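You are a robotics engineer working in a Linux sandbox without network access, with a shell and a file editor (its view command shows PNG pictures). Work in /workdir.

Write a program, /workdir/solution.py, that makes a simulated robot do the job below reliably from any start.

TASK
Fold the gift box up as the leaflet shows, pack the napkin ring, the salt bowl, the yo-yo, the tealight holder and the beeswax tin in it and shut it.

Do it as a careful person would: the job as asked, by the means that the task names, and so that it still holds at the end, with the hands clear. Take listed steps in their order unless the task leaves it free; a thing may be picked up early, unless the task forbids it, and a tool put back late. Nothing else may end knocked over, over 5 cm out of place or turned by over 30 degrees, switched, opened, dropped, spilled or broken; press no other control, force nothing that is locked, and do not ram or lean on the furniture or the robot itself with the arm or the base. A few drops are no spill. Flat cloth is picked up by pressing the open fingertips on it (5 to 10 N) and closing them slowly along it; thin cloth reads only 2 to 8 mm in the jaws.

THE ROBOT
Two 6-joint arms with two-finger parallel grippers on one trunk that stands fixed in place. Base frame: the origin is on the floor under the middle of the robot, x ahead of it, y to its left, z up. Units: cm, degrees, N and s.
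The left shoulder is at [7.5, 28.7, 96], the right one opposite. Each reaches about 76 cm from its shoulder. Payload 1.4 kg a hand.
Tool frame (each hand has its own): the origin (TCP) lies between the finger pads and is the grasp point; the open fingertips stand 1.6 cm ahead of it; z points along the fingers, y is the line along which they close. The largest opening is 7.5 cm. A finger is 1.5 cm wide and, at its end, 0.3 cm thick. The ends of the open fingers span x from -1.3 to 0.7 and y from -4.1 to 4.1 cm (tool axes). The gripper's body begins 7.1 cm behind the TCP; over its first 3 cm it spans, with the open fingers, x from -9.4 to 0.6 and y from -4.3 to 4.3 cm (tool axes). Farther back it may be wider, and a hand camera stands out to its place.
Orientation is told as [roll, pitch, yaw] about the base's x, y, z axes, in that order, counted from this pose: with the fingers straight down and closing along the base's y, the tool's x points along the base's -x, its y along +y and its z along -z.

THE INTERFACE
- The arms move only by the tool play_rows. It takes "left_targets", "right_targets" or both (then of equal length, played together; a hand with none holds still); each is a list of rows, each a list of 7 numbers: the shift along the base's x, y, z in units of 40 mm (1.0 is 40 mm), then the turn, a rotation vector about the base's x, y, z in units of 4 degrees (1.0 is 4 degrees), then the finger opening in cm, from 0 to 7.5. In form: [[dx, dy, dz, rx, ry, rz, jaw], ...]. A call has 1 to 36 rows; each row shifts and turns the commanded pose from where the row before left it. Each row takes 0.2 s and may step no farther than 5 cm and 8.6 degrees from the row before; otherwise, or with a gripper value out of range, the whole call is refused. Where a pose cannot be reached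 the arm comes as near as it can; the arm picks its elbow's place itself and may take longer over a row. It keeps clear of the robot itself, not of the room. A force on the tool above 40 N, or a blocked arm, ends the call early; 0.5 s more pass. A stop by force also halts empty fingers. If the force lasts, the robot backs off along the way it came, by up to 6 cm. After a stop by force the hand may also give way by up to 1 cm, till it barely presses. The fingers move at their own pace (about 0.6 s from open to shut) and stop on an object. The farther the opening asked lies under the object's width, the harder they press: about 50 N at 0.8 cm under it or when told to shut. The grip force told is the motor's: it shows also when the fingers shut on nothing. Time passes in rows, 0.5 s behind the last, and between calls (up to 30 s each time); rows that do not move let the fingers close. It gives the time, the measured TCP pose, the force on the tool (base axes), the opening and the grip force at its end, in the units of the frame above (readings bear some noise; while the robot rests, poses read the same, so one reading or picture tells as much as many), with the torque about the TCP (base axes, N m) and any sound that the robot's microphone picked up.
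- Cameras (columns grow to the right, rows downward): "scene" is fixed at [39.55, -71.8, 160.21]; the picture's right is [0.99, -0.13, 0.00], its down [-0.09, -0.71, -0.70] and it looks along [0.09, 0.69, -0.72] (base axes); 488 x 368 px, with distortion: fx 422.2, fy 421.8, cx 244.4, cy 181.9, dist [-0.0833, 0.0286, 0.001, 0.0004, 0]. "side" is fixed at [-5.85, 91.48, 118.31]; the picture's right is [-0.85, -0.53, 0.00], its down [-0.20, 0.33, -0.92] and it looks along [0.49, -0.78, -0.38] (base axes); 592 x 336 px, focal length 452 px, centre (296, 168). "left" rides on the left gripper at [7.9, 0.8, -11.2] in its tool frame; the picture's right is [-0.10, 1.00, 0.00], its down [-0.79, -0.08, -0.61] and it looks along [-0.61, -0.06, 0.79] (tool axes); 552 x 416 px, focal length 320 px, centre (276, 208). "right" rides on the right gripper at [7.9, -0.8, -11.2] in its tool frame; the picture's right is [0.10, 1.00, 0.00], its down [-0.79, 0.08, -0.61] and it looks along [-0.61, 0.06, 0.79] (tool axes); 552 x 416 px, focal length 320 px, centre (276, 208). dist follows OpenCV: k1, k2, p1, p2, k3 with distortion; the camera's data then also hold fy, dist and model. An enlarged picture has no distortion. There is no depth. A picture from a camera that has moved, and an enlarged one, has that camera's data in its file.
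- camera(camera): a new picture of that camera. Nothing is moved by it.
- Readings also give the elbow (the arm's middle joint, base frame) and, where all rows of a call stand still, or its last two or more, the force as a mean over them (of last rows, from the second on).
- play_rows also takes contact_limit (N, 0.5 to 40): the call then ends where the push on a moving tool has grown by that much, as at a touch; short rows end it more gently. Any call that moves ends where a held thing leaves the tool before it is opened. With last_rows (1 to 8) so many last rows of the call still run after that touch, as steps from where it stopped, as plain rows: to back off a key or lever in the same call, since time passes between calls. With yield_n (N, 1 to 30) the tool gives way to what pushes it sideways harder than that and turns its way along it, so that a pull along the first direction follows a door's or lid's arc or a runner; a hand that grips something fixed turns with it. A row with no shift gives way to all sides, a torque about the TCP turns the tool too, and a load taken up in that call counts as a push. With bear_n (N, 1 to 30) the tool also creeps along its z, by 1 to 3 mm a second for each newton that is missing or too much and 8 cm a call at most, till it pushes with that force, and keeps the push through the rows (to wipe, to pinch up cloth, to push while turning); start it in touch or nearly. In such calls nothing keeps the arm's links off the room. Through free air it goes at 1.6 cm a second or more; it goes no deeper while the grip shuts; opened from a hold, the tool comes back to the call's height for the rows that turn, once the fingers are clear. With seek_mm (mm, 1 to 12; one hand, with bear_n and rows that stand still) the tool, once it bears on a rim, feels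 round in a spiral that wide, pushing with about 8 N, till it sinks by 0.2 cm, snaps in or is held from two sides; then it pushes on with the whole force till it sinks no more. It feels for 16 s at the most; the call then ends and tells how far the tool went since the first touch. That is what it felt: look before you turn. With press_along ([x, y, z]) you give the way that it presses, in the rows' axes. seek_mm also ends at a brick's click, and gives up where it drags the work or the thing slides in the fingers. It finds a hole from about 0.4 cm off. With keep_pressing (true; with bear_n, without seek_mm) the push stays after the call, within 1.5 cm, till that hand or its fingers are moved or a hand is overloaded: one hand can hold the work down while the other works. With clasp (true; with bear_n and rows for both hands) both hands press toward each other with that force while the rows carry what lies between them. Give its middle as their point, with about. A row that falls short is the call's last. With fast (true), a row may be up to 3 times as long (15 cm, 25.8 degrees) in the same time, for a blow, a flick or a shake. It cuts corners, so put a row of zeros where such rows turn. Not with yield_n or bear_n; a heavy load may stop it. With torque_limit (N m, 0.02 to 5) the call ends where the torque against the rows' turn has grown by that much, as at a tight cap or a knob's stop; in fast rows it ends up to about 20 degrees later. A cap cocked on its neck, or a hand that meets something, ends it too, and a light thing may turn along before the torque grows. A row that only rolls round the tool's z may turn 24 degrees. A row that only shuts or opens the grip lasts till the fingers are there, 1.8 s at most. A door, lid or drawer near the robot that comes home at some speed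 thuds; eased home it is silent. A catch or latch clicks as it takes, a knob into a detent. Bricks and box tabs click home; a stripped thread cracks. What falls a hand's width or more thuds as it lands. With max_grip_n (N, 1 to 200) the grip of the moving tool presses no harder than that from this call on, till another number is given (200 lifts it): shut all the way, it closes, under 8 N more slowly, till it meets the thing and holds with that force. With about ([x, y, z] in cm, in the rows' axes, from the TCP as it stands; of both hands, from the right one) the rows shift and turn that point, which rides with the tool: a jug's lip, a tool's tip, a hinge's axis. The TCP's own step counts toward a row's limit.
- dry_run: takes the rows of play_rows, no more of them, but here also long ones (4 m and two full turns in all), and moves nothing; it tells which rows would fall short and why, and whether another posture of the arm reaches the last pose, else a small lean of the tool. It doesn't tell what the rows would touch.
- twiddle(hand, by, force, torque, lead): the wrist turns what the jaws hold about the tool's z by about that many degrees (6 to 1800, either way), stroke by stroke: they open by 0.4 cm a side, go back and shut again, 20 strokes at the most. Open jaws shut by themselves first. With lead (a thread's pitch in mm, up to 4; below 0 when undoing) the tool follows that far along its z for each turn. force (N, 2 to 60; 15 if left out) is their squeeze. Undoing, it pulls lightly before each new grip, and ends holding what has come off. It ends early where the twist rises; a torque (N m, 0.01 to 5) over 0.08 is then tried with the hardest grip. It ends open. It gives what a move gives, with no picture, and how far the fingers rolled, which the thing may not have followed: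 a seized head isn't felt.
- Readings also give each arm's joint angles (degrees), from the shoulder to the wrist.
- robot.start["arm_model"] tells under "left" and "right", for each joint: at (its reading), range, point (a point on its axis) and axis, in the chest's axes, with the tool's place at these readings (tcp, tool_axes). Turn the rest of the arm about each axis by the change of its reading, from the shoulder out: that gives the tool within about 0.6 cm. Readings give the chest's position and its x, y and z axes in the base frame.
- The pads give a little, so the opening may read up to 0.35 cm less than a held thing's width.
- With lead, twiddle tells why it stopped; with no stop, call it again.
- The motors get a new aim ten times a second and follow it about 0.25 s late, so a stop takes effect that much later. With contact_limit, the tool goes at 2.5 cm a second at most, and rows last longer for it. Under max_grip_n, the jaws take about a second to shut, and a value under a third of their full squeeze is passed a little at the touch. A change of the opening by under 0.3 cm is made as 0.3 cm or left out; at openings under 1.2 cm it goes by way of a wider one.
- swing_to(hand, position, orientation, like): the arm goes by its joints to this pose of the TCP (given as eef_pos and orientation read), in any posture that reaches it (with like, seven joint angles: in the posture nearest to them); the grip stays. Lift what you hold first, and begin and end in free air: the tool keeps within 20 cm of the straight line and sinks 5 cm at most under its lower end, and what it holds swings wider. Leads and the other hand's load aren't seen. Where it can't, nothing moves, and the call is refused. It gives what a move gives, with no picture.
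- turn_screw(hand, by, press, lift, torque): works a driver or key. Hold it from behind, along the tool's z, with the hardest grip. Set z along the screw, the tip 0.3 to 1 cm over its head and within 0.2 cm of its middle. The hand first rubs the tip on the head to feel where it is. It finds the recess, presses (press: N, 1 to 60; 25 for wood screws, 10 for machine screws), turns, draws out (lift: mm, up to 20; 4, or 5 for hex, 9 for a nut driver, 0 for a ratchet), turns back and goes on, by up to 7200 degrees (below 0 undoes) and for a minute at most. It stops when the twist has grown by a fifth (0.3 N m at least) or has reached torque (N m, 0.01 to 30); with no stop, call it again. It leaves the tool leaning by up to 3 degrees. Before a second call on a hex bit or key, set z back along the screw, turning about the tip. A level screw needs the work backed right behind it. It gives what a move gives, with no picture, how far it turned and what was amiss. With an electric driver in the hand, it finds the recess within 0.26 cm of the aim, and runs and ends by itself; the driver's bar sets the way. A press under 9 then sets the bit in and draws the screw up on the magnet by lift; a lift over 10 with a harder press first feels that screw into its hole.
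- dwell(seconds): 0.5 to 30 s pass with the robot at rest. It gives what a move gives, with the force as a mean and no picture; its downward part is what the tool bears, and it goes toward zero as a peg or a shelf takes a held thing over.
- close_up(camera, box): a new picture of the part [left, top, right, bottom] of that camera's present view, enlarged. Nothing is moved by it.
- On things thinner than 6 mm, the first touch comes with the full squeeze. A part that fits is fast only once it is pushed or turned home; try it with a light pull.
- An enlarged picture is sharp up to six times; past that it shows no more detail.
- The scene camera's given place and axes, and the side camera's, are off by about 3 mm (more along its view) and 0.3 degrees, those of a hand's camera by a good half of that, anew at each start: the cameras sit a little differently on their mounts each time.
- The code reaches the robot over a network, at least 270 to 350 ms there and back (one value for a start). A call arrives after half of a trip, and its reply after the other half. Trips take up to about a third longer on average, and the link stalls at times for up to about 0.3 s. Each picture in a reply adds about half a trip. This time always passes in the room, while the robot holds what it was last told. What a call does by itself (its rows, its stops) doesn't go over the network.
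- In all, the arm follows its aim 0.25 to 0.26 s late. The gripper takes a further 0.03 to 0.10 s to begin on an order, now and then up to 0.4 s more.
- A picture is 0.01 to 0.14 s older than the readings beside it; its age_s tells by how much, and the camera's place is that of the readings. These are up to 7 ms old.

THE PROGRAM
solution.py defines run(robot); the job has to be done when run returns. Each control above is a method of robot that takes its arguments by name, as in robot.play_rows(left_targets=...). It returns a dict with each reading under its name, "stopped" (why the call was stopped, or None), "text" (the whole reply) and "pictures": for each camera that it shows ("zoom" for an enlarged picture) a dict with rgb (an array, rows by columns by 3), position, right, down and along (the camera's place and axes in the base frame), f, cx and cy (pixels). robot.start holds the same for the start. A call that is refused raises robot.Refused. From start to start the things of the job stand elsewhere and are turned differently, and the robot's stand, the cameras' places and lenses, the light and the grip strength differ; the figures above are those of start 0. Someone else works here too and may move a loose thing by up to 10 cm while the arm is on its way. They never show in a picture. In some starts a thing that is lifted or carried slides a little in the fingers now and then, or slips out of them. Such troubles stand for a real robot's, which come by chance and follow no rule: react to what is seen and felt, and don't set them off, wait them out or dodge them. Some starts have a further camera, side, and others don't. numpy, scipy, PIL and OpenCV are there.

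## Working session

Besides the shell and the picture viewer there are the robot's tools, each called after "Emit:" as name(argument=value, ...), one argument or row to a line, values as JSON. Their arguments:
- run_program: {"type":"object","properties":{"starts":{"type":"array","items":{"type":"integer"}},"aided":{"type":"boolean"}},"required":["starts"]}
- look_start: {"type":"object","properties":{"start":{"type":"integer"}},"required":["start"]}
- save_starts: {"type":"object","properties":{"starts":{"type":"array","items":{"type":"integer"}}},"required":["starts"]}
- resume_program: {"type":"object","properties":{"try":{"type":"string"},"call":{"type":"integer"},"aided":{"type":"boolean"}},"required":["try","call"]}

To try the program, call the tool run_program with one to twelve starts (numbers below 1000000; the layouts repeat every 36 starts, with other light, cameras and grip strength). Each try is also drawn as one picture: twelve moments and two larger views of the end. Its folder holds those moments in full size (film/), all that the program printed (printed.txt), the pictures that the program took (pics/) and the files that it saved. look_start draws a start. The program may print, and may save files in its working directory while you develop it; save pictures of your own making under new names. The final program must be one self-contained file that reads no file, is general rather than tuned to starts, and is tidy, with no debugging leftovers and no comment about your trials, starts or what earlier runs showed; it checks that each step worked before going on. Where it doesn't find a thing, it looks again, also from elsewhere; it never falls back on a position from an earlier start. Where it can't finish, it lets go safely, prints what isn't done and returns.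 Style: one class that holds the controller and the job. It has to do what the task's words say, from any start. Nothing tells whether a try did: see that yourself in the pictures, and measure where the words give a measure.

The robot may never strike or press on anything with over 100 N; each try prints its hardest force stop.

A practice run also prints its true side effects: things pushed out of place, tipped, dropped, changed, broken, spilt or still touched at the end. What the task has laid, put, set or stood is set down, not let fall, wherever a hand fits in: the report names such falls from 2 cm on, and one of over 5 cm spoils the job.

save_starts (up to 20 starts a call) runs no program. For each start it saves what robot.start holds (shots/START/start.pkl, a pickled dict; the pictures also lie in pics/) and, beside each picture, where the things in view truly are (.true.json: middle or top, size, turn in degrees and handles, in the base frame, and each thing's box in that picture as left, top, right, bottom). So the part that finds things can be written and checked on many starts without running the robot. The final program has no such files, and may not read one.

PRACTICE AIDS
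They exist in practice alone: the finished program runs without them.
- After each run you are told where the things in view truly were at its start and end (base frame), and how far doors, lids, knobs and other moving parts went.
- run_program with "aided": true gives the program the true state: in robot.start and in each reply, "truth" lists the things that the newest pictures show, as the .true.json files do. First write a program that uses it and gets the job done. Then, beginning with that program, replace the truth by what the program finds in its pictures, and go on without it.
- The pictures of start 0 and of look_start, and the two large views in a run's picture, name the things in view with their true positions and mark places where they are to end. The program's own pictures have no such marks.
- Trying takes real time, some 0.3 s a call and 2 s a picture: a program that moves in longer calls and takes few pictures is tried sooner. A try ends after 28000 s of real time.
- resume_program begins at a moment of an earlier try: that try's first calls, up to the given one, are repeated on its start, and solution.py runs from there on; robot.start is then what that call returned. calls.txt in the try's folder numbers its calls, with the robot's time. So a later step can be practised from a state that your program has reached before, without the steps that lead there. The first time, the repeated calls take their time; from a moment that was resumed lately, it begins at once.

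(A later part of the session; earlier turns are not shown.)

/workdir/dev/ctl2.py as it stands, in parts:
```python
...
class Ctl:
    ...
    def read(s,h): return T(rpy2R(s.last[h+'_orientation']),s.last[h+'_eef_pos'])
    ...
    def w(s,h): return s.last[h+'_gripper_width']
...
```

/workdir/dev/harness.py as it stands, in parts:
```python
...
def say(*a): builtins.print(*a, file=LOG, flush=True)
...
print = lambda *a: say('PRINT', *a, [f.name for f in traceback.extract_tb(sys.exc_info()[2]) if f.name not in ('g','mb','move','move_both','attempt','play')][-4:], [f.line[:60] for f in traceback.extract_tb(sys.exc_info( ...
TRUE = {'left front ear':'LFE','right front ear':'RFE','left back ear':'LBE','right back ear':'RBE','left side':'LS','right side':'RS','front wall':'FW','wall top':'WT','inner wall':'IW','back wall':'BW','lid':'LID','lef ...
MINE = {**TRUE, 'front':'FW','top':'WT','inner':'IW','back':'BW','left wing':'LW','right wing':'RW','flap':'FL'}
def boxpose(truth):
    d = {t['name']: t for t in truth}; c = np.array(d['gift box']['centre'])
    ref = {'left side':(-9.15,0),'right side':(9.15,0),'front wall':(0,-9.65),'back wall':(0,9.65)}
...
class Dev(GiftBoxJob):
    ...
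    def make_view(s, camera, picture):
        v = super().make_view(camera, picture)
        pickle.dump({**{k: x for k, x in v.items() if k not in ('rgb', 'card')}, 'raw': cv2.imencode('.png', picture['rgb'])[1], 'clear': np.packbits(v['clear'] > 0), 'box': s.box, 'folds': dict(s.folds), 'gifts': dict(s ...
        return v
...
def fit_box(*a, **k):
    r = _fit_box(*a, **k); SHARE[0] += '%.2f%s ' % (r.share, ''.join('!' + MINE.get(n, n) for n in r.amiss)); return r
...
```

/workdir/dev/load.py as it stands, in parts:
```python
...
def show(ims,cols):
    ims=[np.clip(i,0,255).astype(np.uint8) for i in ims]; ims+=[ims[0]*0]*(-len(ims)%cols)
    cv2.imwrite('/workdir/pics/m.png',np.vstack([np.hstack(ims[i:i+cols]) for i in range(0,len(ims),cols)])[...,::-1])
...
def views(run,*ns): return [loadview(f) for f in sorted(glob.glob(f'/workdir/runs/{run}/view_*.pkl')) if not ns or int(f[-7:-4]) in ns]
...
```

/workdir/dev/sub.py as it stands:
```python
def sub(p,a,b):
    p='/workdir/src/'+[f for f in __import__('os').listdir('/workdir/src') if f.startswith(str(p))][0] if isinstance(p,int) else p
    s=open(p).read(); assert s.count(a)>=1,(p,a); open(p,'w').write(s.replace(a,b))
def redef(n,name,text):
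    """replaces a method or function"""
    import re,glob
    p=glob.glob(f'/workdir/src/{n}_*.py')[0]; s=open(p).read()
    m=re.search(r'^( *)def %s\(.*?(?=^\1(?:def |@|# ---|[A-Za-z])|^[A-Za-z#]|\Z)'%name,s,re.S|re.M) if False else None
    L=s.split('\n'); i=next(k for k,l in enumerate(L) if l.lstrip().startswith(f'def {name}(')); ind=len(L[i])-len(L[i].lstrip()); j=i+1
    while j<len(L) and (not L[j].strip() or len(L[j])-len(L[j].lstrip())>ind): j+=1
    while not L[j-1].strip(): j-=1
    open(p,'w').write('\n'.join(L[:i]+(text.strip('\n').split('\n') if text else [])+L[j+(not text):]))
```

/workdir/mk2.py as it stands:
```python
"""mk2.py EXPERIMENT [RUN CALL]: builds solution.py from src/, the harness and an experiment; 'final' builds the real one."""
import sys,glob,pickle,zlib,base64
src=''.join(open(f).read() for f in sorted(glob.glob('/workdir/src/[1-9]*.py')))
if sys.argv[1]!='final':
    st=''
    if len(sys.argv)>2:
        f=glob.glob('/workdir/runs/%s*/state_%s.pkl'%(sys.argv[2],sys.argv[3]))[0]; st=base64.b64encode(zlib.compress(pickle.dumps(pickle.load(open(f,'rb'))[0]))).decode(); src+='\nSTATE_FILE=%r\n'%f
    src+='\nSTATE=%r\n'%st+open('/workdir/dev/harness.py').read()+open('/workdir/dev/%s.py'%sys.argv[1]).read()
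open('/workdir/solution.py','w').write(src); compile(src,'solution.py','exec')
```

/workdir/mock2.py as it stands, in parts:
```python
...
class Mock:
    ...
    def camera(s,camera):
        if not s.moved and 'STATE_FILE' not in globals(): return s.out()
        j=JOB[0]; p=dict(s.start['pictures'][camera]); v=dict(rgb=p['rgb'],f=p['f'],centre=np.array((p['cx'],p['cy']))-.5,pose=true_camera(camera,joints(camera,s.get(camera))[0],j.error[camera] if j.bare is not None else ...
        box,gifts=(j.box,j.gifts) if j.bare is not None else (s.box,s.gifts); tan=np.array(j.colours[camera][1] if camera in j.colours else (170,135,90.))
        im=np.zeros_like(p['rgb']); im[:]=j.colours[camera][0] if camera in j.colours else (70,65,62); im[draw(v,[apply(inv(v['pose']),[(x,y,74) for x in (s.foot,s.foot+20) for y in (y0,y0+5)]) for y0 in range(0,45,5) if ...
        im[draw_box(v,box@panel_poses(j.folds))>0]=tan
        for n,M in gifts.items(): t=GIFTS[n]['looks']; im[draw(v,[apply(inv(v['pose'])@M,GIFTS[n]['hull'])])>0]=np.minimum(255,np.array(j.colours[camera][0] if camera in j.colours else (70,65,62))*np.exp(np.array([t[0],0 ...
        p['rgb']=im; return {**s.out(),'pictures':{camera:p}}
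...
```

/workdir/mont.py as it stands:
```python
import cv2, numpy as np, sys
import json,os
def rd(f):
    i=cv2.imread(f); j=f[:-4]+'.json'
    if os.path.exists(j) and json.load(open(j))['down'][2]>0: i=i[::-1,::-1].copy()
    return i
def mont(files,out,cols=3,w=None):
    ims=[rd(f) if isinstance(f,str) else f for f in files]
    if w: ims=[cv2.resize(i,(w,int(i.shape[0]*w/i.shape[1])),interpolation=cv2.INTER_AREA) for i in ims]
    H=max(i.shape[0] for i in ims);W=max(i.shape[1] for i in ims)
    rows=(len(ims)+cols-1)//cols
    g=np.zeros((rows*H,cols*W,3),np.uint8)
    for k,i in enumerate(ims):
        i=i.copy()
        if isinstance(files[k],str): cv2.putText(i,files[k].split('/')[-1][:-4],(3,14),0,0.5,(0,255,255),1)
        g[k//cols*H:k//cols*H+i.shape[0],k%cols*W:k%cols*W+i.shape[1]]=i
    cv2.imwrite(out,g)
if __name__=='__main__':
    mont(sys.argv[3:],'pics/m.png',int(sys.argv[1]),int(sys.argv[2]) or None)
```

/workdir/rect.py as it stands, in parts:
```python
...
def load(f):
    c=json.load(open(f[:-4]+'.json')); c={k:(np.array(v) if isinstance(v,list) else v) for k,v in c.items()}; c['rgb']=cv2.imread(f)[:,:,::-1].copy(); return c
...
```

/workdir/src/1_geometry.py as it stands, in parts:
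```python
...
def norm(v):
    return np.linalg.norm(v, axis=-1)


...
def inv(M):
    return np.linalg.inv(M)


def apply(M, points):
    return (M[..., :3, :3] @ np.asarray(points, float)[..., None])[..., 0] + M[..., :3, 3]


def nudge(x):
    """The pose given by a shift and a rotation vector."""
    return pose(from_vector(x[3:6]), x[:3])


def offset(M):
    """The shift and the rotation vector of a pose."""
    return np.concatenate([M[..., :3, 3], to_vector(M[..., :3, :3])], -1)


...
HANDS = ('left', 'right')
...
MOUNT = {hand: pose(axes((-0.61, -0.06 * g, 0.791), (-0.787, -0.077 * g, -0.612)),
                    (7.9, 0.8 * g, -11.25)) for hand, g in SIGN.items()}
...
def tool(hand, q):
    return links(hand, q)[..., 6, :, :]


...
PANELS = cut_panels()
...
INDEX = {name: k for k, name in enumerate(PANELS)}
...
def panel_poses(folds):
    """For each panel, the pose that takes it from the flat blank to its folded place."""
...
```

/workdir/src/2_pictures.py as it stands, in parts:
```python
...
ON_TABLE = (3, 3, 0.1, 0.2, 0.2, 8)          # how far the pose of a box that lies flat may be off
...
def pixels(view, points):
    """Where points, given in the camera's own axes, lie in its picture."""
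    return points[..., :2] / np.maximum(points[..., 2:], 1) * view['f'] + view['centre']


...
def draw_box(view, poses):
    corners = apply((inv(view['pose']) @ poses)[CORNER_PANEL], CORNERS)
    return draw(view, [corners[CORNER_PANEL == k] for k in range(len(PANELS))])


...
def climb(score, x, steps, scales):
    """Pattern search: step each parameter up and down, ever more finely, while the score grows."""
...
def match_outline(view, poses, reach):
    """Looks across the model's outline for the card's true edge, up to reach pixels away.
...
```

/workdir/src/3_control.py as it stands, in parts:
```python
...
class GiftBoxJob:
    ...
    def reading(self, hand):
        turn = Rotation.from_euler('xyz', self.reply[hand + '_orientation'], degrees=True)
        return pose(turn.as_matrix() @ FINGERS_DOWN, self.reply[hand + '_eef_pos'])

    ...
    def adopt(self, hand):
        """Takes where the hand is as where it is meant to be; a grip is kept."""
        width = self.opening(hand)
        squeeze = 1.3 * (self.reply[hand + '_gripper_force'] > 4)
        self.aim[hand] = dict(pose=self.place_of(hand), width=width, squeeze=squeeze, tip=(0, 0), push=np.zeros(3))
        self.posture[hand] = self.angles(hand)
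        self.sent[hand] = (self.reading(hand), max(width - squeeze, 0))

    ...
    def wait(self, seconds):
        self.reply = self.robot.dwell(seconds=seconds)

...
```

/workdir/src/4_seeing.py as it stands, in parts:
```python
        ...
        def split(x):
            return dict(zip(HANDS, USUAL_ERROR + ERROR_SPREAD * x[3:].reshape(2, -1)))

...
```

```bash
cd /workdir && cat > /tmp/a.py <<'E'
exec(open('/workdir/dev/load.py').read())
ims=[]
for run,ns in (('089_start20',(103,125)),('089_start1',(170,184))):
    for v in views(run,*ns):
        im=v['raw'].copy(); fit=fit_box([v],v['box'],v['folds'],ON_TABLE,{'left side':(0,90),'right side':(0,90)})
        m=draw_box(v,fit.box@panel_poses({**v['folds'],**fit.folds})); c,_=cv2.findContours(m,cv2.RETR_LIST,cv2.CHAIN_APPROX_NONE); cv2.drawContours(im,c,-1,(0,255,0),1)
        im[v['clear']<.5]//=2
        ims.append(im); print(run,fit.folds,fit.share,v['folds'],apply(inv(v['box']),v['pose'][:3,3]))
show(ims,2)
E
python3 /tmp/a.py
```

```text
089_start20 {'left side': np.float64(0.7980764380071595), 'right side': np.float64(59.480045989648524)} 0.9173553719008265 {} [-2.7   3.81 29.82]
089_start20 {'left side': np.float64(33.77570087150344), 'right side': np.float64(65.01248882209696)} 0.9617834394904459 {'left side': np.float64(23.690553975234103), 'right side': np.float64(59.480045989648524)} [-13.14  -3.54  44.24]
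089_start1 {'left side': np.float64(-0.15289000044738696), 'right side': np.float64(43.42537861323349)} 0.935064935064935 {'left side': np.float64(-0.3056361589757668), 'right side': np.float64(13.79883741577042)} [-6.94  4.46 36.42]
089_start1 {'left side': np.float64(14.897895537097005), 'right side': np.float64(13.783430210556633)} 0.9897435897435898 {'left side': np.float64(-1.7782674665994722), 'right side': np.float64(43.42537861323349)} [-2.89 -4.12 45.2 ]
```

View /workdir/pics/m.png

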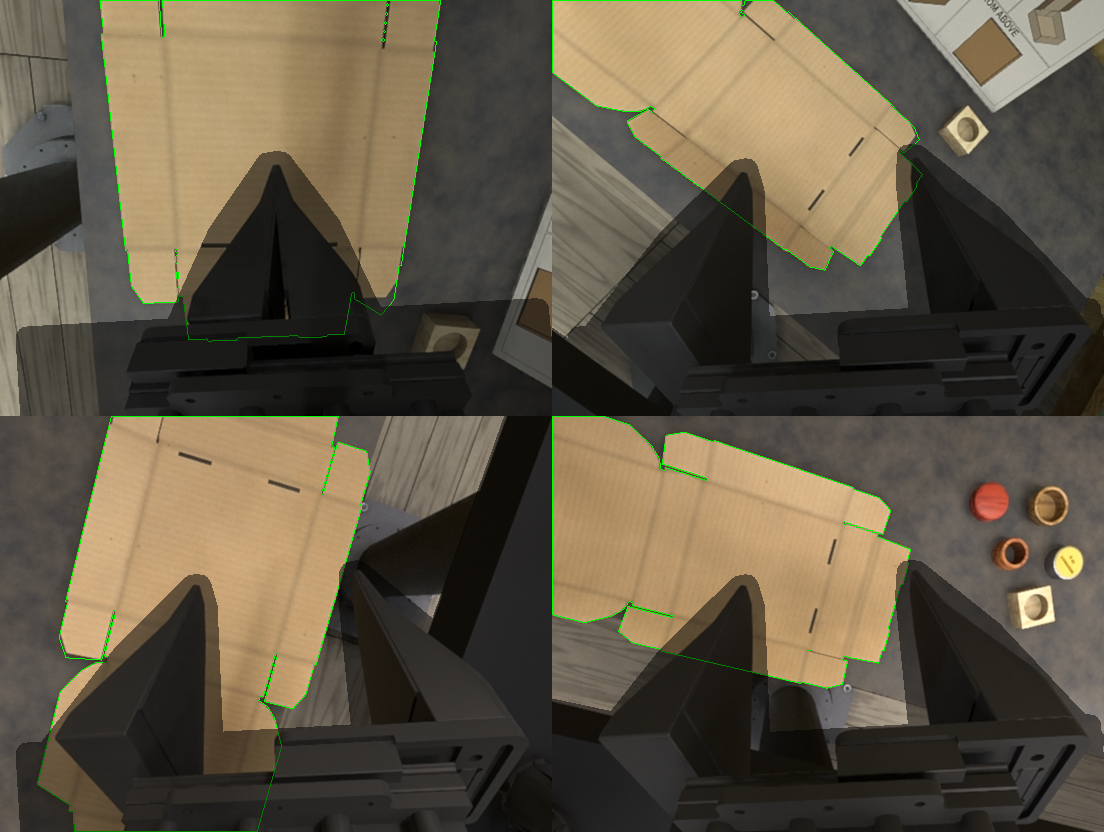

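```bash
cd /workdir && cat > /tmp/e.py <<'E'
exec(open('/workdir/dev/sub.py').read())
redef(2,'fit_box','''
def fit_box(views, box, folds, spread, free=()):
    """Fits the box's pose and the free folds to the card seen in the views.

    spread tells how far the pose may be off (shifts and turns); free maps a fold to its possible
    range. Gives the pose and its weights, the folds, the share of the outline that fits, and the
    panels whose outline doesn't.
    """
    free = dict(free)
    start = np.r_[np.zeros(6), [folds.get(name, 0) for name in free]]
    spread = np.r_[spread, np.full(len(free), 30)]
    steps = np.r_[1, 1, 0, 0, 0, 2.5, np.full(len(free), 5)]
    weights = [(view['card'] - 0.5) * view['clear'] for view in views]

    def model(x):
        return box @ nudge(x) @ panel_poses({**folds, **dict(zip(free, x[6:]))})

    def cover(x):
        poses = model(x)
        inside = sum(w[draw_box(view, poses) > 0].sum() for view, w in zip(views, weights))
        return inside - 10 * np.sum(((x - start) / spread) ** 2)

    def misfit(x, matches, reach):
        poses, gaps = model(x), []
        for view, (panel, local, normal, uv) in zip(views, matches):
            points = apply((inv(view['pose']) @ poses)[panel], local)
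            gaps.append(((pixels(view, points) - uv) * normal).sum(1))
        return np.r_[np.concatenate(gaps), (x - start) / spread * reach]

    def refine(x):
        x = climb(cover, x, steps, (1, 0.5, 0.25))
        for reach in (10, 6, 3, 2):
            matches, sought = zip(*(match_outline(view, model(x), reach) for view in views))
            result = least_squares(misfit, x, loss='cauchy', f_scale=reach / 4, x_scale='jac', max_nfev=15,
                                   args=(matches, reach))
            x = result.x
        fitting = np.concatenate([match[0] for match in matches])[abs(result.fun[:-len(x)]) < 1.2]
        fitting, sought = (np.bincount(v, minlength=len(PANELS)) for v in (fitting, np.concatenate(sought)))
        return SimpleNamespace(
            box=box @ nudge(x), folds=dict(zip(free, x[6:])), cover=cover(x),
            share=fitting.sum() / max(sought.sum(), 60),
            weight=np.linalg.cholesky((result.jac.T @ result.jac)[:6, :6] / max(fitting.sum(), 100)).T,
            amiss=[name for name, k in INDEX.items() if k and sought[k] > 3 * fitting[k] + 9])

    # A panel can throw nearly the same silhouette at two angles, so the runners-up are refined too.
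    best, rivals = climb(cover, start, steps * (np.arange(len(start)) < 6), (2, 1, 0.5)), []
    for i, (least, most) in enumerate(free.values(), 6):
        trials = np.array([np.r_[best[:i], angle, best[i + 1:]] for angle in np.arange(least, most + 1, 5)])
        scores = np.array([cover(x) for x in trials])
        best, *others = sorted(trials[scores == ndimage.maximum_filter(scores, 3)], key=cover, reverse=True)
        rivals += others[:1]
    return max(map(refine, [best, *rivals]), key=lambda fit: fit.share + fit.cover / 9000)
''')
E
python3 /tmp/e.py; cat > /tmp/a.py <<'E'
exec(open('/workdir/dev/load.py').read())
import re
for d in sorted(glob.glob('/workdir/runs/089_*')):
    out=[]
    for l in open(d+'/log.txt'):
        m=re.match(r' look (\d+)',l); fr=re.findall(r'([LR]S)=(-?\d+)/(-?\d+)',l)
        if m and fr:
            v=views(d.split('/')[-1],int(m[1]))[0]; nm={'LS':'left side','RS':'right side'}
            folds={**v['folds'],**{t['name'][9:]:t['now'] for t in v['truth'] if t['name'][9:] in nm.values() and t['name'][9:] not in [nm[f[0]] for f in fr]}}
            fit=fit_box([v],v['box'],folds,ON_TABLE,{nm[f[0]]:(0,95) for f in fr})
            out+=['%s:%s/%.0f/%s'%(f[0][0],f[1],fit.folds[nm[f[0]]],f[2]) for f in fr]
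    print(d[-7:],*out)
E
time python3 /tmp/a.py
```

```text
_start1 L:-0/-0/0 R:-1/-1/0 R:8/8/8 R:9/9/9 R:10/10/9 R:14/14/13 L:-0/-1/0 R:43/13/14 L:-2/-2/3 L:3/15/18 L:26/26/28 R:14/14/14 L:75/75/73 R:30/35/33 L:76/75/73 L:85/85/85 R:13/14/13 L:79/-56/82 R:14/15/13
start10 L:1/1/0 R:-0/-0/0 L:0/0/0 R:-0/-0/0 L:0/0/0 R:-0/-0/0 L:0/0/0 R:-0/-0/0 L:1/0/0 R:-0/-0/0
start20 L:1/-0/0 R:59/0/0 L:13/10/11 L:24/25/23 L:34/34/32
start23 L:-0/-0/0 R:0/0/0 R:5/4/4 R:17/17/16 R:31/31/29 R:48/48/45 R:48/48/45 L:1/1/0 R:48/48/45 L:8/9/7 R:48/48/45 L:10/12/9 L:30/31/28 R:51/51/48 R:51/51/48 R:51/51/48
start28 L:-3/-3/0 R:5/5/0 R:13/57/11 R:32/33/26 R:43/42/42 L:19/21/17 L:36/36/34 R:44/44/41 R:64/-39/44 R:65/66/35 L:84/83/83 L:81/84/82 R:38/38/35 R:84/84/81
_start5 L:0/0/0 R:0/0/0 R:5/5/5 R:15/15/15 L:1/1/0 R:18/18/17 R:34/33/32 R:77/77/75 R:78/78/75 L:4/10/5 L:18/22/17 L:36/37/34 R:78/78/75 L:84/-35/84 R:83/83/81
real	0m19.239s
user	0m19.472s
sys	0m0.124s
```

```bash
cd /workdir && grep -E "look|stroke|slide|crease|PRINT|draw" runs/089_start28/log.txt | head -26 | cut -c1-150; cat > /tmp/b.py <<'E'
exec(open('/workdir/dev/load.py').read())
import re
ims=[]
L=[int(re.match(r' look (\d+)',l)[1]) for l in open('/workdir/runs/089_start28/log.txt') if re.search('RS=(13/11|32/26|64/44|65/35)',l)]
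for v in views('089_start28',*L):
        im=v['raw'].copy(); fit=fit_box([v],v['box'],v['folds'],ON_TABLE,{'right side':(0,90)})
        m=draw_box(v,fit.box@panel_poses({**v['folds'],**fit.folds})); c,_=cv2.findContours(m,cv2.RETR_LIST,cv2.CHAIN_APPROX_NONE); cv2.drawContours(im,c,-1,(0,255,0),1)
        im[v['clear']<.5]//=2
        ims.append(im); print(fit.folds,fit.share,apply(inv(v['box']),v['pose'][:3,3]))
show(ims,2)
E
python3 /tmp/b.py
```

```text
 look 110 l 1.00 (50.8,12.3,-26) err-0.8,0.0,0.7 LS=-3/0 RS=5/0
draw_nearer 
 look 116 l 1.00 (40.8,17.8,-28) err-1.2,-0.2,0.5 
stroke 1 left 1 0 30 14 11w0.0F17 11w7.5F1
 look 123 l 1.00 (41.1,17.6,-28) err-1.2,-0.1,0.8 RS=13/11
stroke 1 left 1 0 46 11 52w4.4F16 26w7.5F1
 look 130 l 1.00 (40.3,18.2,-28) err-1.1,-0.1,0.7 RS=32/26
stroke 1 left 1 0 46 11 77w3.9F16 42w7.5F4
 look 137 l 1.00 (39.6,18.8,-29) err-1.2,-0.2,0.8 RS=43/42
stroke -1 left -1 0 30 18 17w0.0F14 17w7.5F2
 look 144 l 1.00 (39.4,18.9,-29) err-1.2,-0.2,0.9 LS=19/17
stroke -1 left -1 0 38 11 17w7.5F20 18w6.9F20
PRINT Trouble in raising the sides: stopped in row 12 (left hand): the force on the tool passed its limit at 40 N (the readings are from after the sto
 look 152 l 1.00 (40.6,18.6,-28) err-1.2,-0.1,0.8 LS=36/34 RS=44/41
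 look 158 l 0.73 (35.2,13.0,-3) err-2.9,4.3,0.6 RS=64/44
slide_box 33/63w1.0F5
crease_side -1 34w7.0F1
PRINT Trouble in creasing the left side: the right hand falls short ['crease_side'] ["self.move('right', Key(by=(0, 0, -4)), *map(key, np.linspace"]
 look 171 l 0.71 (39.7,12.0,-2) err-2.9,4.5,0.5 RS=65/35
slide_box 32/44w7.0F1
 look 182 l 0.69!LBE (43.6,9.5,2) err-0.1,1.5,0.4 LS=84/83
crease_side -1 32w7.0F1 32w7.0F1
 look 187 l 0.67 (39.2,7.1,1) err-0.6,1.0,0.7 LS=81/82
slide_box 83/35w0.2F2
 look 198 l 0.90 (38.9,6.6,1) err-0.9,0.5,0.8 RS=38/35
crease_side 1 35w7.0F1
{'right side': np.float64(12.922460515484532)} 1.0 [-13.85  -6.38  40.89]
{'right side': np.float64(31.630198045526296)} 1.0 [-13.97  -6.27  40.85]
{'right side': np.float64(-38.14618186685974)} 0.7135135135135136 [-2.43 -4.24 45.92]
{'right side': np.float64(65.16820586730496)} 0.7068965517241379 [-2.46 -4.3  46.26]
```

View /workdir/pics/m.png

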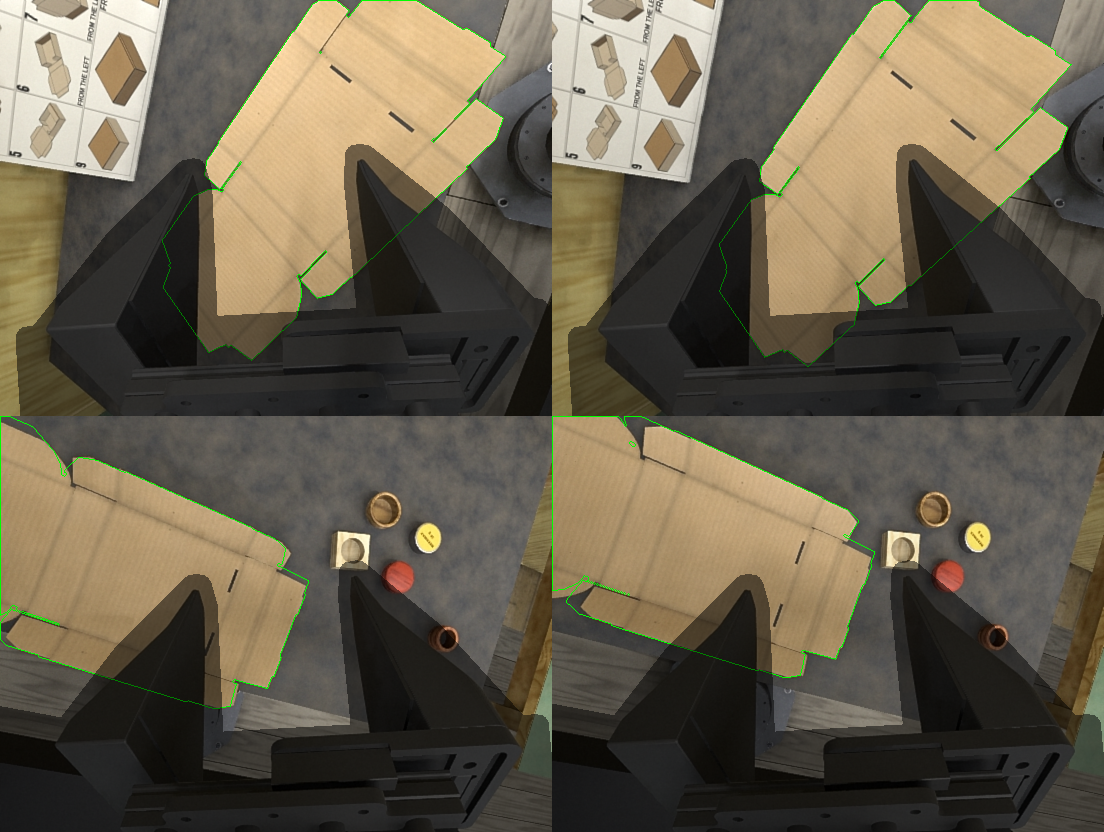

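```bash
cd /workdir && cat > /tmp/b.py <<'E'
exec(open('/workdir/dev/load.py').read())
ims=[]
for v in views('089_start28',158,171,182,187):
        im=v['raw'].copy(); B=boxpose(v['truth']); f={t['name'][9:]:t['now'] for t in v['truth'] if t['name'].endswith('side')}
        fit=fit_box([v],B,f,(3,3,3,5,5,8)); f0=fit_box([v],v['box'],v['folds'],ON_TABLE,{'right side':(0,90)})
        m=draw_box(v,B@panel_poses(f)); c,_=cv2.findContours(m,cv2.RETR_LIST,cv2.CHAIN_APPROX_NONE); cv2.drawContours(im,c,-1,(0,255,0),1)
        ims.append(im); print(f,fit.share,offset(inv(B)@fit.box),offset(inv(B)@f0.box),v['angles'],[t for t in v['truth'] if t['name']=='gift box'][0]['centre'])
show(ims,2)
E
python3 /tmp/b.py; sed -n 154,159p runs/089_start28/calls.txt | cut -c1-200
```

```text
154 407.5 s play_rows
155 411.2 s play_rows
156 416.6 s play_rows
157 420.0 s play_rows
158 420.4 s camera
159 428.9 s play_rowsTraceback (most recent call last):
  File "/tmp/b.py", line 4, in <module>
    im=v['raw'].copy(); B=boxpose(v['truth']); f={t['name'][9:]:t['now'] for t in v['truth'] if t['name'].endswith('side')}
                                                                ~^^^^^^^
KeyError: 'now'
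```

View /workdir/pics/m.png

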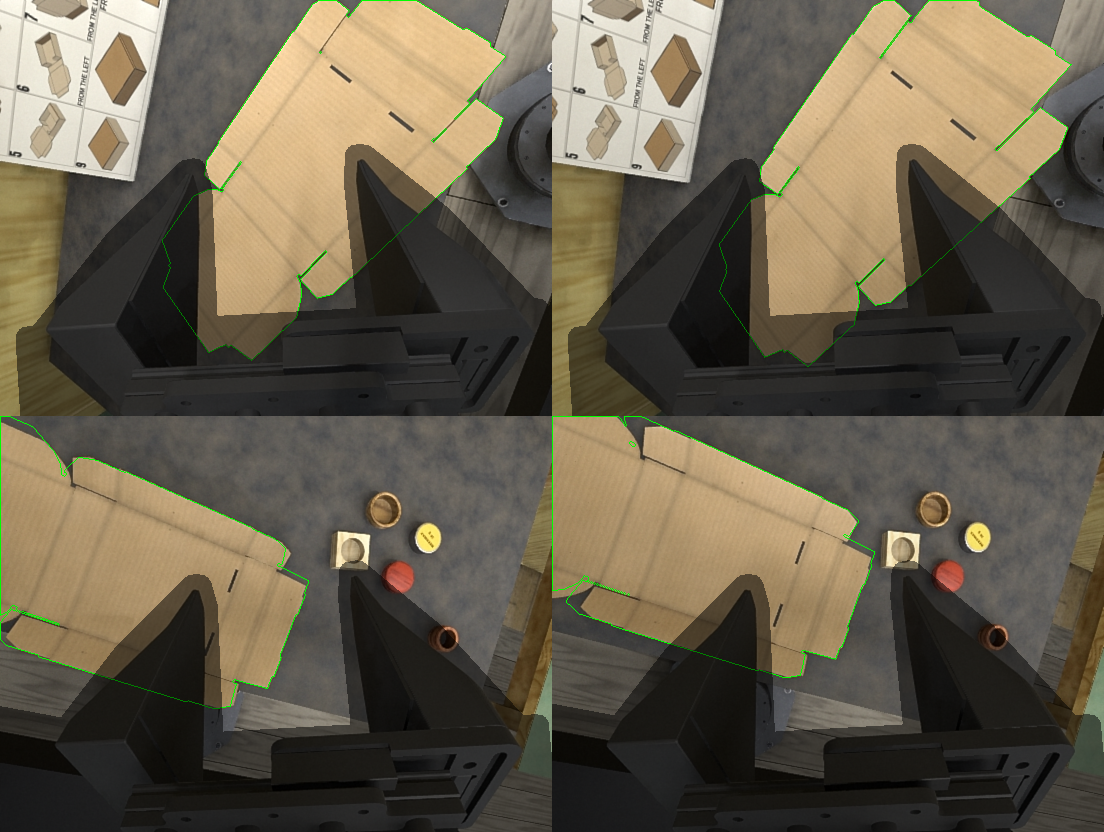

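```bash
cd /workdir && sed -i "s/if t\['name'\].endswith('side')/if t['name'].endswith(' side') and 'now' in t/" /tmp/b.py && python3 /tmp/b.py
```

```text
{'right side': 44.3, 'left side': 32.1} 0.9470899470899471 [-3.48  3.77 -2.27  3.89  1.32  0.8 ] [-2.92  4.35 -0.    2.74  0.08  0.59] [ 59.75  17.21  76.25  67.64 117.55 -98.41] [37.8, 8.6, 74.2]
{'left side': 32.0, 'right side': 34.6} 0.9947643979057592 [-3.26  3.87 -2.46  3.86  2.74  0.84] [-2.86  4.47 -0.01  3.11  0.08  0.46] [ 59.82  17.27  75.42  68.18 117.51 -98.54] [42.4, 7.4, 74.2]
{'left side': 82.6, 'right side': 34.8} 0.9271523178807947 [-0.96  0.33 -0.34  0.14 -0.06  0.69] [-0.99  0.81  0.31 -0.75 -0.    0.41] [  45.13   33.13   70.21   72.31  110.88 -100.77] [43.7, 8.0, 74.2]
{'left side': 82.1, 'right side': 34.9} 0.9197530864197531 [-0.84  0.38 -0.17 -0.02  0.33  0.68] [-0.88  0.44 -0.11 -0.14 -0.01  0.61] [ 63.32  17.87 100.21  50.86 125.86 -91.82] [39.8, 6.2, 74.2]
```

```bash
cd /workdir && ls runs/089_start28/pics | sed -n '38,52p' | tr '\n' ' '; cat > /tmp/b.py <<'E'
exec(open('/workdir/dev/load.py').read())
for run in ('089_start28','089_start5'):
    fs=sorted(glob.glob(f'/workdir/runs/{run}/pics/*_left.json')+glob.glob(f'/workdir/runs/{run}/pics/*_right.json'))
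    P=[(f.split('/')[-1],json.load(open(f))) for f in fs]
    if run=='089_start28': print(P[5])
    out=[]
    for f in sorted(glob.glob(f'/workdir/runs/{run}/view_*.pkl')):
        v=pickle.load(open(f,'rb'))
        if 'angles' not in v: continue
        c=(tool(v['camera'],v['angles'])@MOUNT[v['camera']])[:3,3]
        d=[(norm(np.array(p.get('position',p.get('pos')))-c),n) for n,p in P if v['camera'] in n]
        out.append('%s:%.1f'%(f[-7:-4],min(d)[0]))
    print(*out)
E
python3 /tmp/b.py
```

```text
('013_left.json', {'position': [31.03, 30.43, 93.39], 'right': [0.7176, 0.5499, 0.4275], 'down': [-0.2165, -0.4073, 0.8873], 'along': [0.662, -0.7293, -0.1733], 'f': 319.6, 'cx': 276.0, 'cy': 208.0, 'age_s': 0.021})
002:0.1 003:0.1 008:0.1 010:0.1 012:0.2 014:0.2 016:0.1 018:0.2 020:0.1 022:0.1 024:0.1 026:0.1 029:0.2 033:0.1 035:0.1 037:0.1 039:0.1 041:0.1 043:0.1 045:0.1 047:0.1 049:0.1 051:0.1 053:0.2 056:0.1 058:0.1 060:0.1 062:0.2 064:0.1 066:0.1 068:0.1 070:0.1 074:0.1 076:0.1 078:0.2 080:0.1 084:0.1 093:0.1 102:0.1 110:0.1 116:0.2 123:0.1 130:0.1 137:0.1 144:0.1 152:0.1 158:0.1 171:0.1 182:0.1 187:0.2 198:0.1 210:0.1 223:0.1 236:0.1 249:0.0 262:0.1 266:0.1 289:0.2 301:0.2 304:0.2 312:0.1 316:0.1 323:0.2 331:0.2 340:0.1 346:0.1 354:0.2 363:0.2 368:0.1 376:0.2 387:0.1 390:0.1 399:0.1 409:0.1 418:0.1 427:0.1 436:0.1 439:0.1 442:0.1
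002:0.1 003:0.1 008:0.1 010:0.1 012:0.1 014:0.1 016:0.2 018:0.1 020:0.1 022:0.1 024:0.2 026:0.1 028:0.1 033:0.1 035:0.1 037:0.1 039:0.1 041:0.1 043:0.1 045:0.1 047:0.1 049:0.1 051:0.1 053:0.1 056:0.1 058:0.1 060:0.1 062:0.1 064:0.1 066:0.1 068:0.1 070:0.1 072:0.1 074:0.2 078:0.1 080:0.1 082:0.1 084:0.1 088:0.1 090:0.1 092:0.1 094:0.1 096:0.1 098:0.1 100:0.1 102:0.1 104:0.1 106:0.1 110:0.1 112:0.2 114:0.1 116:0.1 118:0.1 120:0.1 122:0.1 124:0.1 126:0.1 128:0.1 132:0.1 135:0.1 144:0.1 153:0.1 156:0.1 159:0.1 167:0.1 175:0.1 182:0.1 190:0.1 197:0.1 204:0.1 209:0.1 216:0.1 223:0.1 230:0.1 235:0.1 246:0.1 257:0.1 270:0.1 283:0.1 296:0.1 309:0.1 313:0.1 343:0.0 346:0.1 354:0.1 358:0.0 365:0.1 373:0.1 384:0.1 389:0.1 397:0.1 406:0.1 411:0.1 419:0.1 430:0.1 433:0.1 442:0.1 451:0.1 454:0.1 457:0.1
```

```bash
cd /workdir && ls runs/089_start28/state_* | tr '\n' ' ' && cat > dev/g3.py <<'E'
def experiment(robot):
    s=Dev(robot)
    for h in HANDS: s.command[h]=s.reading(h); s.adopt(h)
    for i in range(3):
        r=s.robot.camera(camera='left'); say({k:v for k,v in r.items() if k.startswith('left')}, r['pictures']['left']['position'])
        v=s.make_view('left',r['pictures']['left']); B=boxpose(r['truth']); fit=fit_box([v],B,{'left side':32,'right side':44},(3,3,3,5,5,8)); say(v['angles'],fit.share,offset(inv(B)@fit.box))
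        if i==0: s.robot.camera(camera='scene')
        s.wait(2); say({k:v for k,v in s.reply.items() if k.startswith('left')})
E
python3 mk2.py g3 089_start28 108 && echo ok
```

```text
runs/089_start28/state_108.pkl runs/089_start28/state_152.pkl runs/089_start28/state_182.pkl runs/089_start28/state_210.pkl runs/089_start28/state_223.pkl runs/089_start28/state_236.pkl runs/089_start28/state_249.pkl runs/089_start28/state_262.pkl runs/089_start28/state_301.pkl runs/089_start28/state_312.pkl runs/089_start28/state_340.pkl runs/089_start28/state_363.pkl runs/089_start28/state_376.pkl runs/089_start28/state_385.pkl runs/089_start28/state_53.pkl runs/089_start28/state_80.pkl ok
```

Emit:
resume_program(
  try="089_start28",
  call=157,
  aided=true,
)

```text
start 28: the program ran to its end; ended at 431 s after 7 calls; force stops 1, the hardest at 40 N; side effects: none; picture: runs/090_start28/film.png
truly, at the start (base frame, cm): gift box middle [51.5, 11.9, 74.1], turned -27.0 degrees; napkin ring middle [44.3, -38.2, 75.2], turned 22.0 degrees; gift box inside top [51.6, 12.1, 74.3], turned -27.0 degrees; salt bowl middle [42.4, -14.3, 75.2], turned 103.0 degrees; yo-yo middle [51.4, -26.3, 75.2], turned -98.0 degrees; tealight holder middle [50.4, -16.5, 75.2], turned -171.0 degrees; beeswax tin middle [37.1, -22.4, 75.0], turned 80.0 degrees; gift box left front ear middle [35.6, 6.2, 74.1], turned to -0.0 degrees (shut 90.0, open 0.0); gift box inner wall middle [43.5, -3.8, 74.1], turned to 0.0 degrees (shut 90.0, open 0.0); gift box left side middle [41.2, 17.2, 74.1], turned to 0.0 degrees (shut 90.0, open 0.0); gift box wall top middle [44.8, -1.4, 74.1], turned to -0.0 degrees (shut 90.0, open 0.0); gift box front wall middle [46.0, 1.1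, 74.1], turned to -0.0 degrees (shut 90.0, open 0.0); gift box left back ear middle [46.7, 27.9, 74.1], turned to 0.0 degrees (shut 90.0, open 0.0); gift box right front ear middle [56.3, -4.3, 74.1], turned to -0.0 degrees (shut 90.0, open 0.0); gift box right side middle [61.9, 6.7, 74.1], turned to 0.0 degrees (shut 90.0, open 0.0); gift box back wall middle [57.0, 22.7, 74.1], turned to -0.0 degrees (shut 90.0, open 0.0)
truly, at the end (base frame, cm): gift box middle [37.8, 8.6, 74.2], turned -3.0 degrees; napkin ring middle [44.3, -38.2, 75.2], turned 22.0 degrees; gift box inside top [37.8, 8.7, 74.3], turned -3.0 degrees; salt bowl middle [60.5, -20.2, 75.2], turned 88.0 degrees; yo-yo middle [51.4, -26.3, 75.2], turned -98.0 degrees; tealight holder middle [52.5, -16.8, 75.2], turned -165.0 degrees; beeswax tin middle [59.2, -29.2, 75.0], turned 65.0 degrees; gift box front wall middle [37.1, -3.5, 74.2], turned to -0.0 degrees (shut 90.0, open 0.0); gift box right front ear middle [48.0, -4.3, 75.9], turned to -0.0 degrees (shut 90.0, open 0.0); gift box wall top middle [36.9, -6.3, 74.1], turned to 0.0 degrees (shut 90.0, open 0.0); gift box right side middle [48.7, 7.9, 75.9], turned to 44.3 degrees (shut 90.0, open 0.0); gift box left front ear middle [25.9, -3.0, 75.5], turned to -0.0 degrees (shut 90.0, open 0.0); gift box inner wall middle [36.8, -9.0, 74.2], turned to 0.0 degrees (shut 90.0, open 0.0); gift box left side middle [26.6, 9.2, 75.5], turned to 32.1 degrees (shut 90.0, open 0.0); gift box back wall middle [38.5, 20.7, 74.1], turned to 0.0 degrees (shut 90.0, open 0.0); gift box right back ear middle [49.4, 20.0, 75.9], turned to 0.0 degrees (shut 90.0, open 0.0)
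truly, parts that move: gift box left front ear turns from 90 (shut) to 0 (open) degrees: -0 at the start, -0 to 0.1 on the way, -0 at the end; gift box inner wall turns from 90 (shut) to 0 (open) degrees: 0 at the start, 0 to 0 on the way, 0 at the end; gift box left side turns from 90 (shut) to 0 (open) degrees: 0 at the start, 0 to 33.6 on the way, 32.1 at the end; gift box wall top turns from 90 (shut) to 0 (open) degrees: -0 at the start, -0 to -0 on the way, 0 at the end; gift box front wall turns from 90 (shut) to 0 (open) degrees: -0 at the start, -0 to 0.1 on the way, -0 at the end; gift box left back ear turns from 90 (shut) to 0 (open) degrees: 0 at the start, 0 to 0.1 on the way, 0.1 at the end; gift box right front ear turns from 90 (shut) to 0 (open) degrees: -0 at the start, -0 to -0 on the way, -0 at the end; gift box right side turns from 90 (shut) to 0 (open) degrees: 0 at the start, 0 to 76.6 on the way, 44.3 at the end
```

```bash
cd /workdir && cut -c1-420 runs/090_start28/log.txt; ls runs/090_start28/pics runs/090_start28/film; python3 mont.py 2 560 runs/090_start28/pics/*scene.png $(ls runs/090_start28/film/* | tail -1)
```

```text
{} [ 37.03   2.71 120.41]
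[ 59.74  17.24  76.18  67.67 117.55 -98.41] 0.9470899470899471 [-3.47  3.76 -2.28  3.88  1.2   0.79]
{'left_eef_pos': [37.06, -0.27, 106.9], 'left_orientation': [17.0, 28.8, -149.2], 'left_contact_force': [1.5, -0.5, 1.4], 'left_mean force': [0.59, -1.37, 1.25], 'left_ft_torque': [0.01, -0.02, -0.01], 'left_gripper_width': 6.96, 'left_gripper_force': 0.0, 'left_joint angles': [59.7, 17.2, 0.0, 76.3, 67.5, 117.6, -98.5], 'left_elbow': [10.88, 21.5, 121.21]}
{} [ 37.01   2.75 120.26]
[ 59.7   17.24  76.27  67.51 117.6  -98.6 ] 0.96875 [-0.99  0.38 -0.34 -0.01 -1.33  0.75]
{'left_eef_pos': [37.05, -0.26, 106.87], 'left_orientation': [17.0, 28.8, -149.2], 'left_contact_force': [-0.1, -0.9, 0.5], 'left_mean force': [0.59, -1.28, 1.01], 'left_ft_torque': [0.04, -0.01, 0.0], 'left_gripper_width': 6.96, 'left_gripper_force': 0.1, 'left_joint angles': [59.7, 17.2, 0.0, 76.4, 67.5, 117.6, -98.5], 'left_elbow': [10.88, 21.5, 121.21]}
{} [ 37.01   2.75 120.23]
[ 59.71  17.19  76.39  67.43 117.6  -98.59] 0.9585492227979274 [-0.98  0.36 -0.34 -0.08 -1.46  0.78]
{'left_eef_pos': [37.02, -0.25, 106.86], 'left_orientation': [16.9, 28.8, -149.2], 'left_contact_force': [1.3, -1.7, 0.7], 'left_mean force': [0.67, -1.18, 0.89], 'left_ft_torque': [0.02, 0.01, 0.01], 'left_gripper_width': 6.96, 'left_gripper_force': 0.0, 'left_joint angles': [59.7, 17.2, 0.0, 76.4, 67.5, 117.6, -98.5], 'left_elbow': [10.88, 21.5, 121.21]}
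runs/090_start28/film:
00_0s.png
01_19s.png
02_42s.png
03_75s.png
04_108s.png
05_133s.png
06_165s.png
07_199s.png
08_252s.png
09_306s.png
10_391s.png
11_431s.png

runs/090_start28/pics:
195_left.json
195_left.png
196_scene.json
196_scene.png
198_left.json
198_left.png
200_left.json
200_left.png
```

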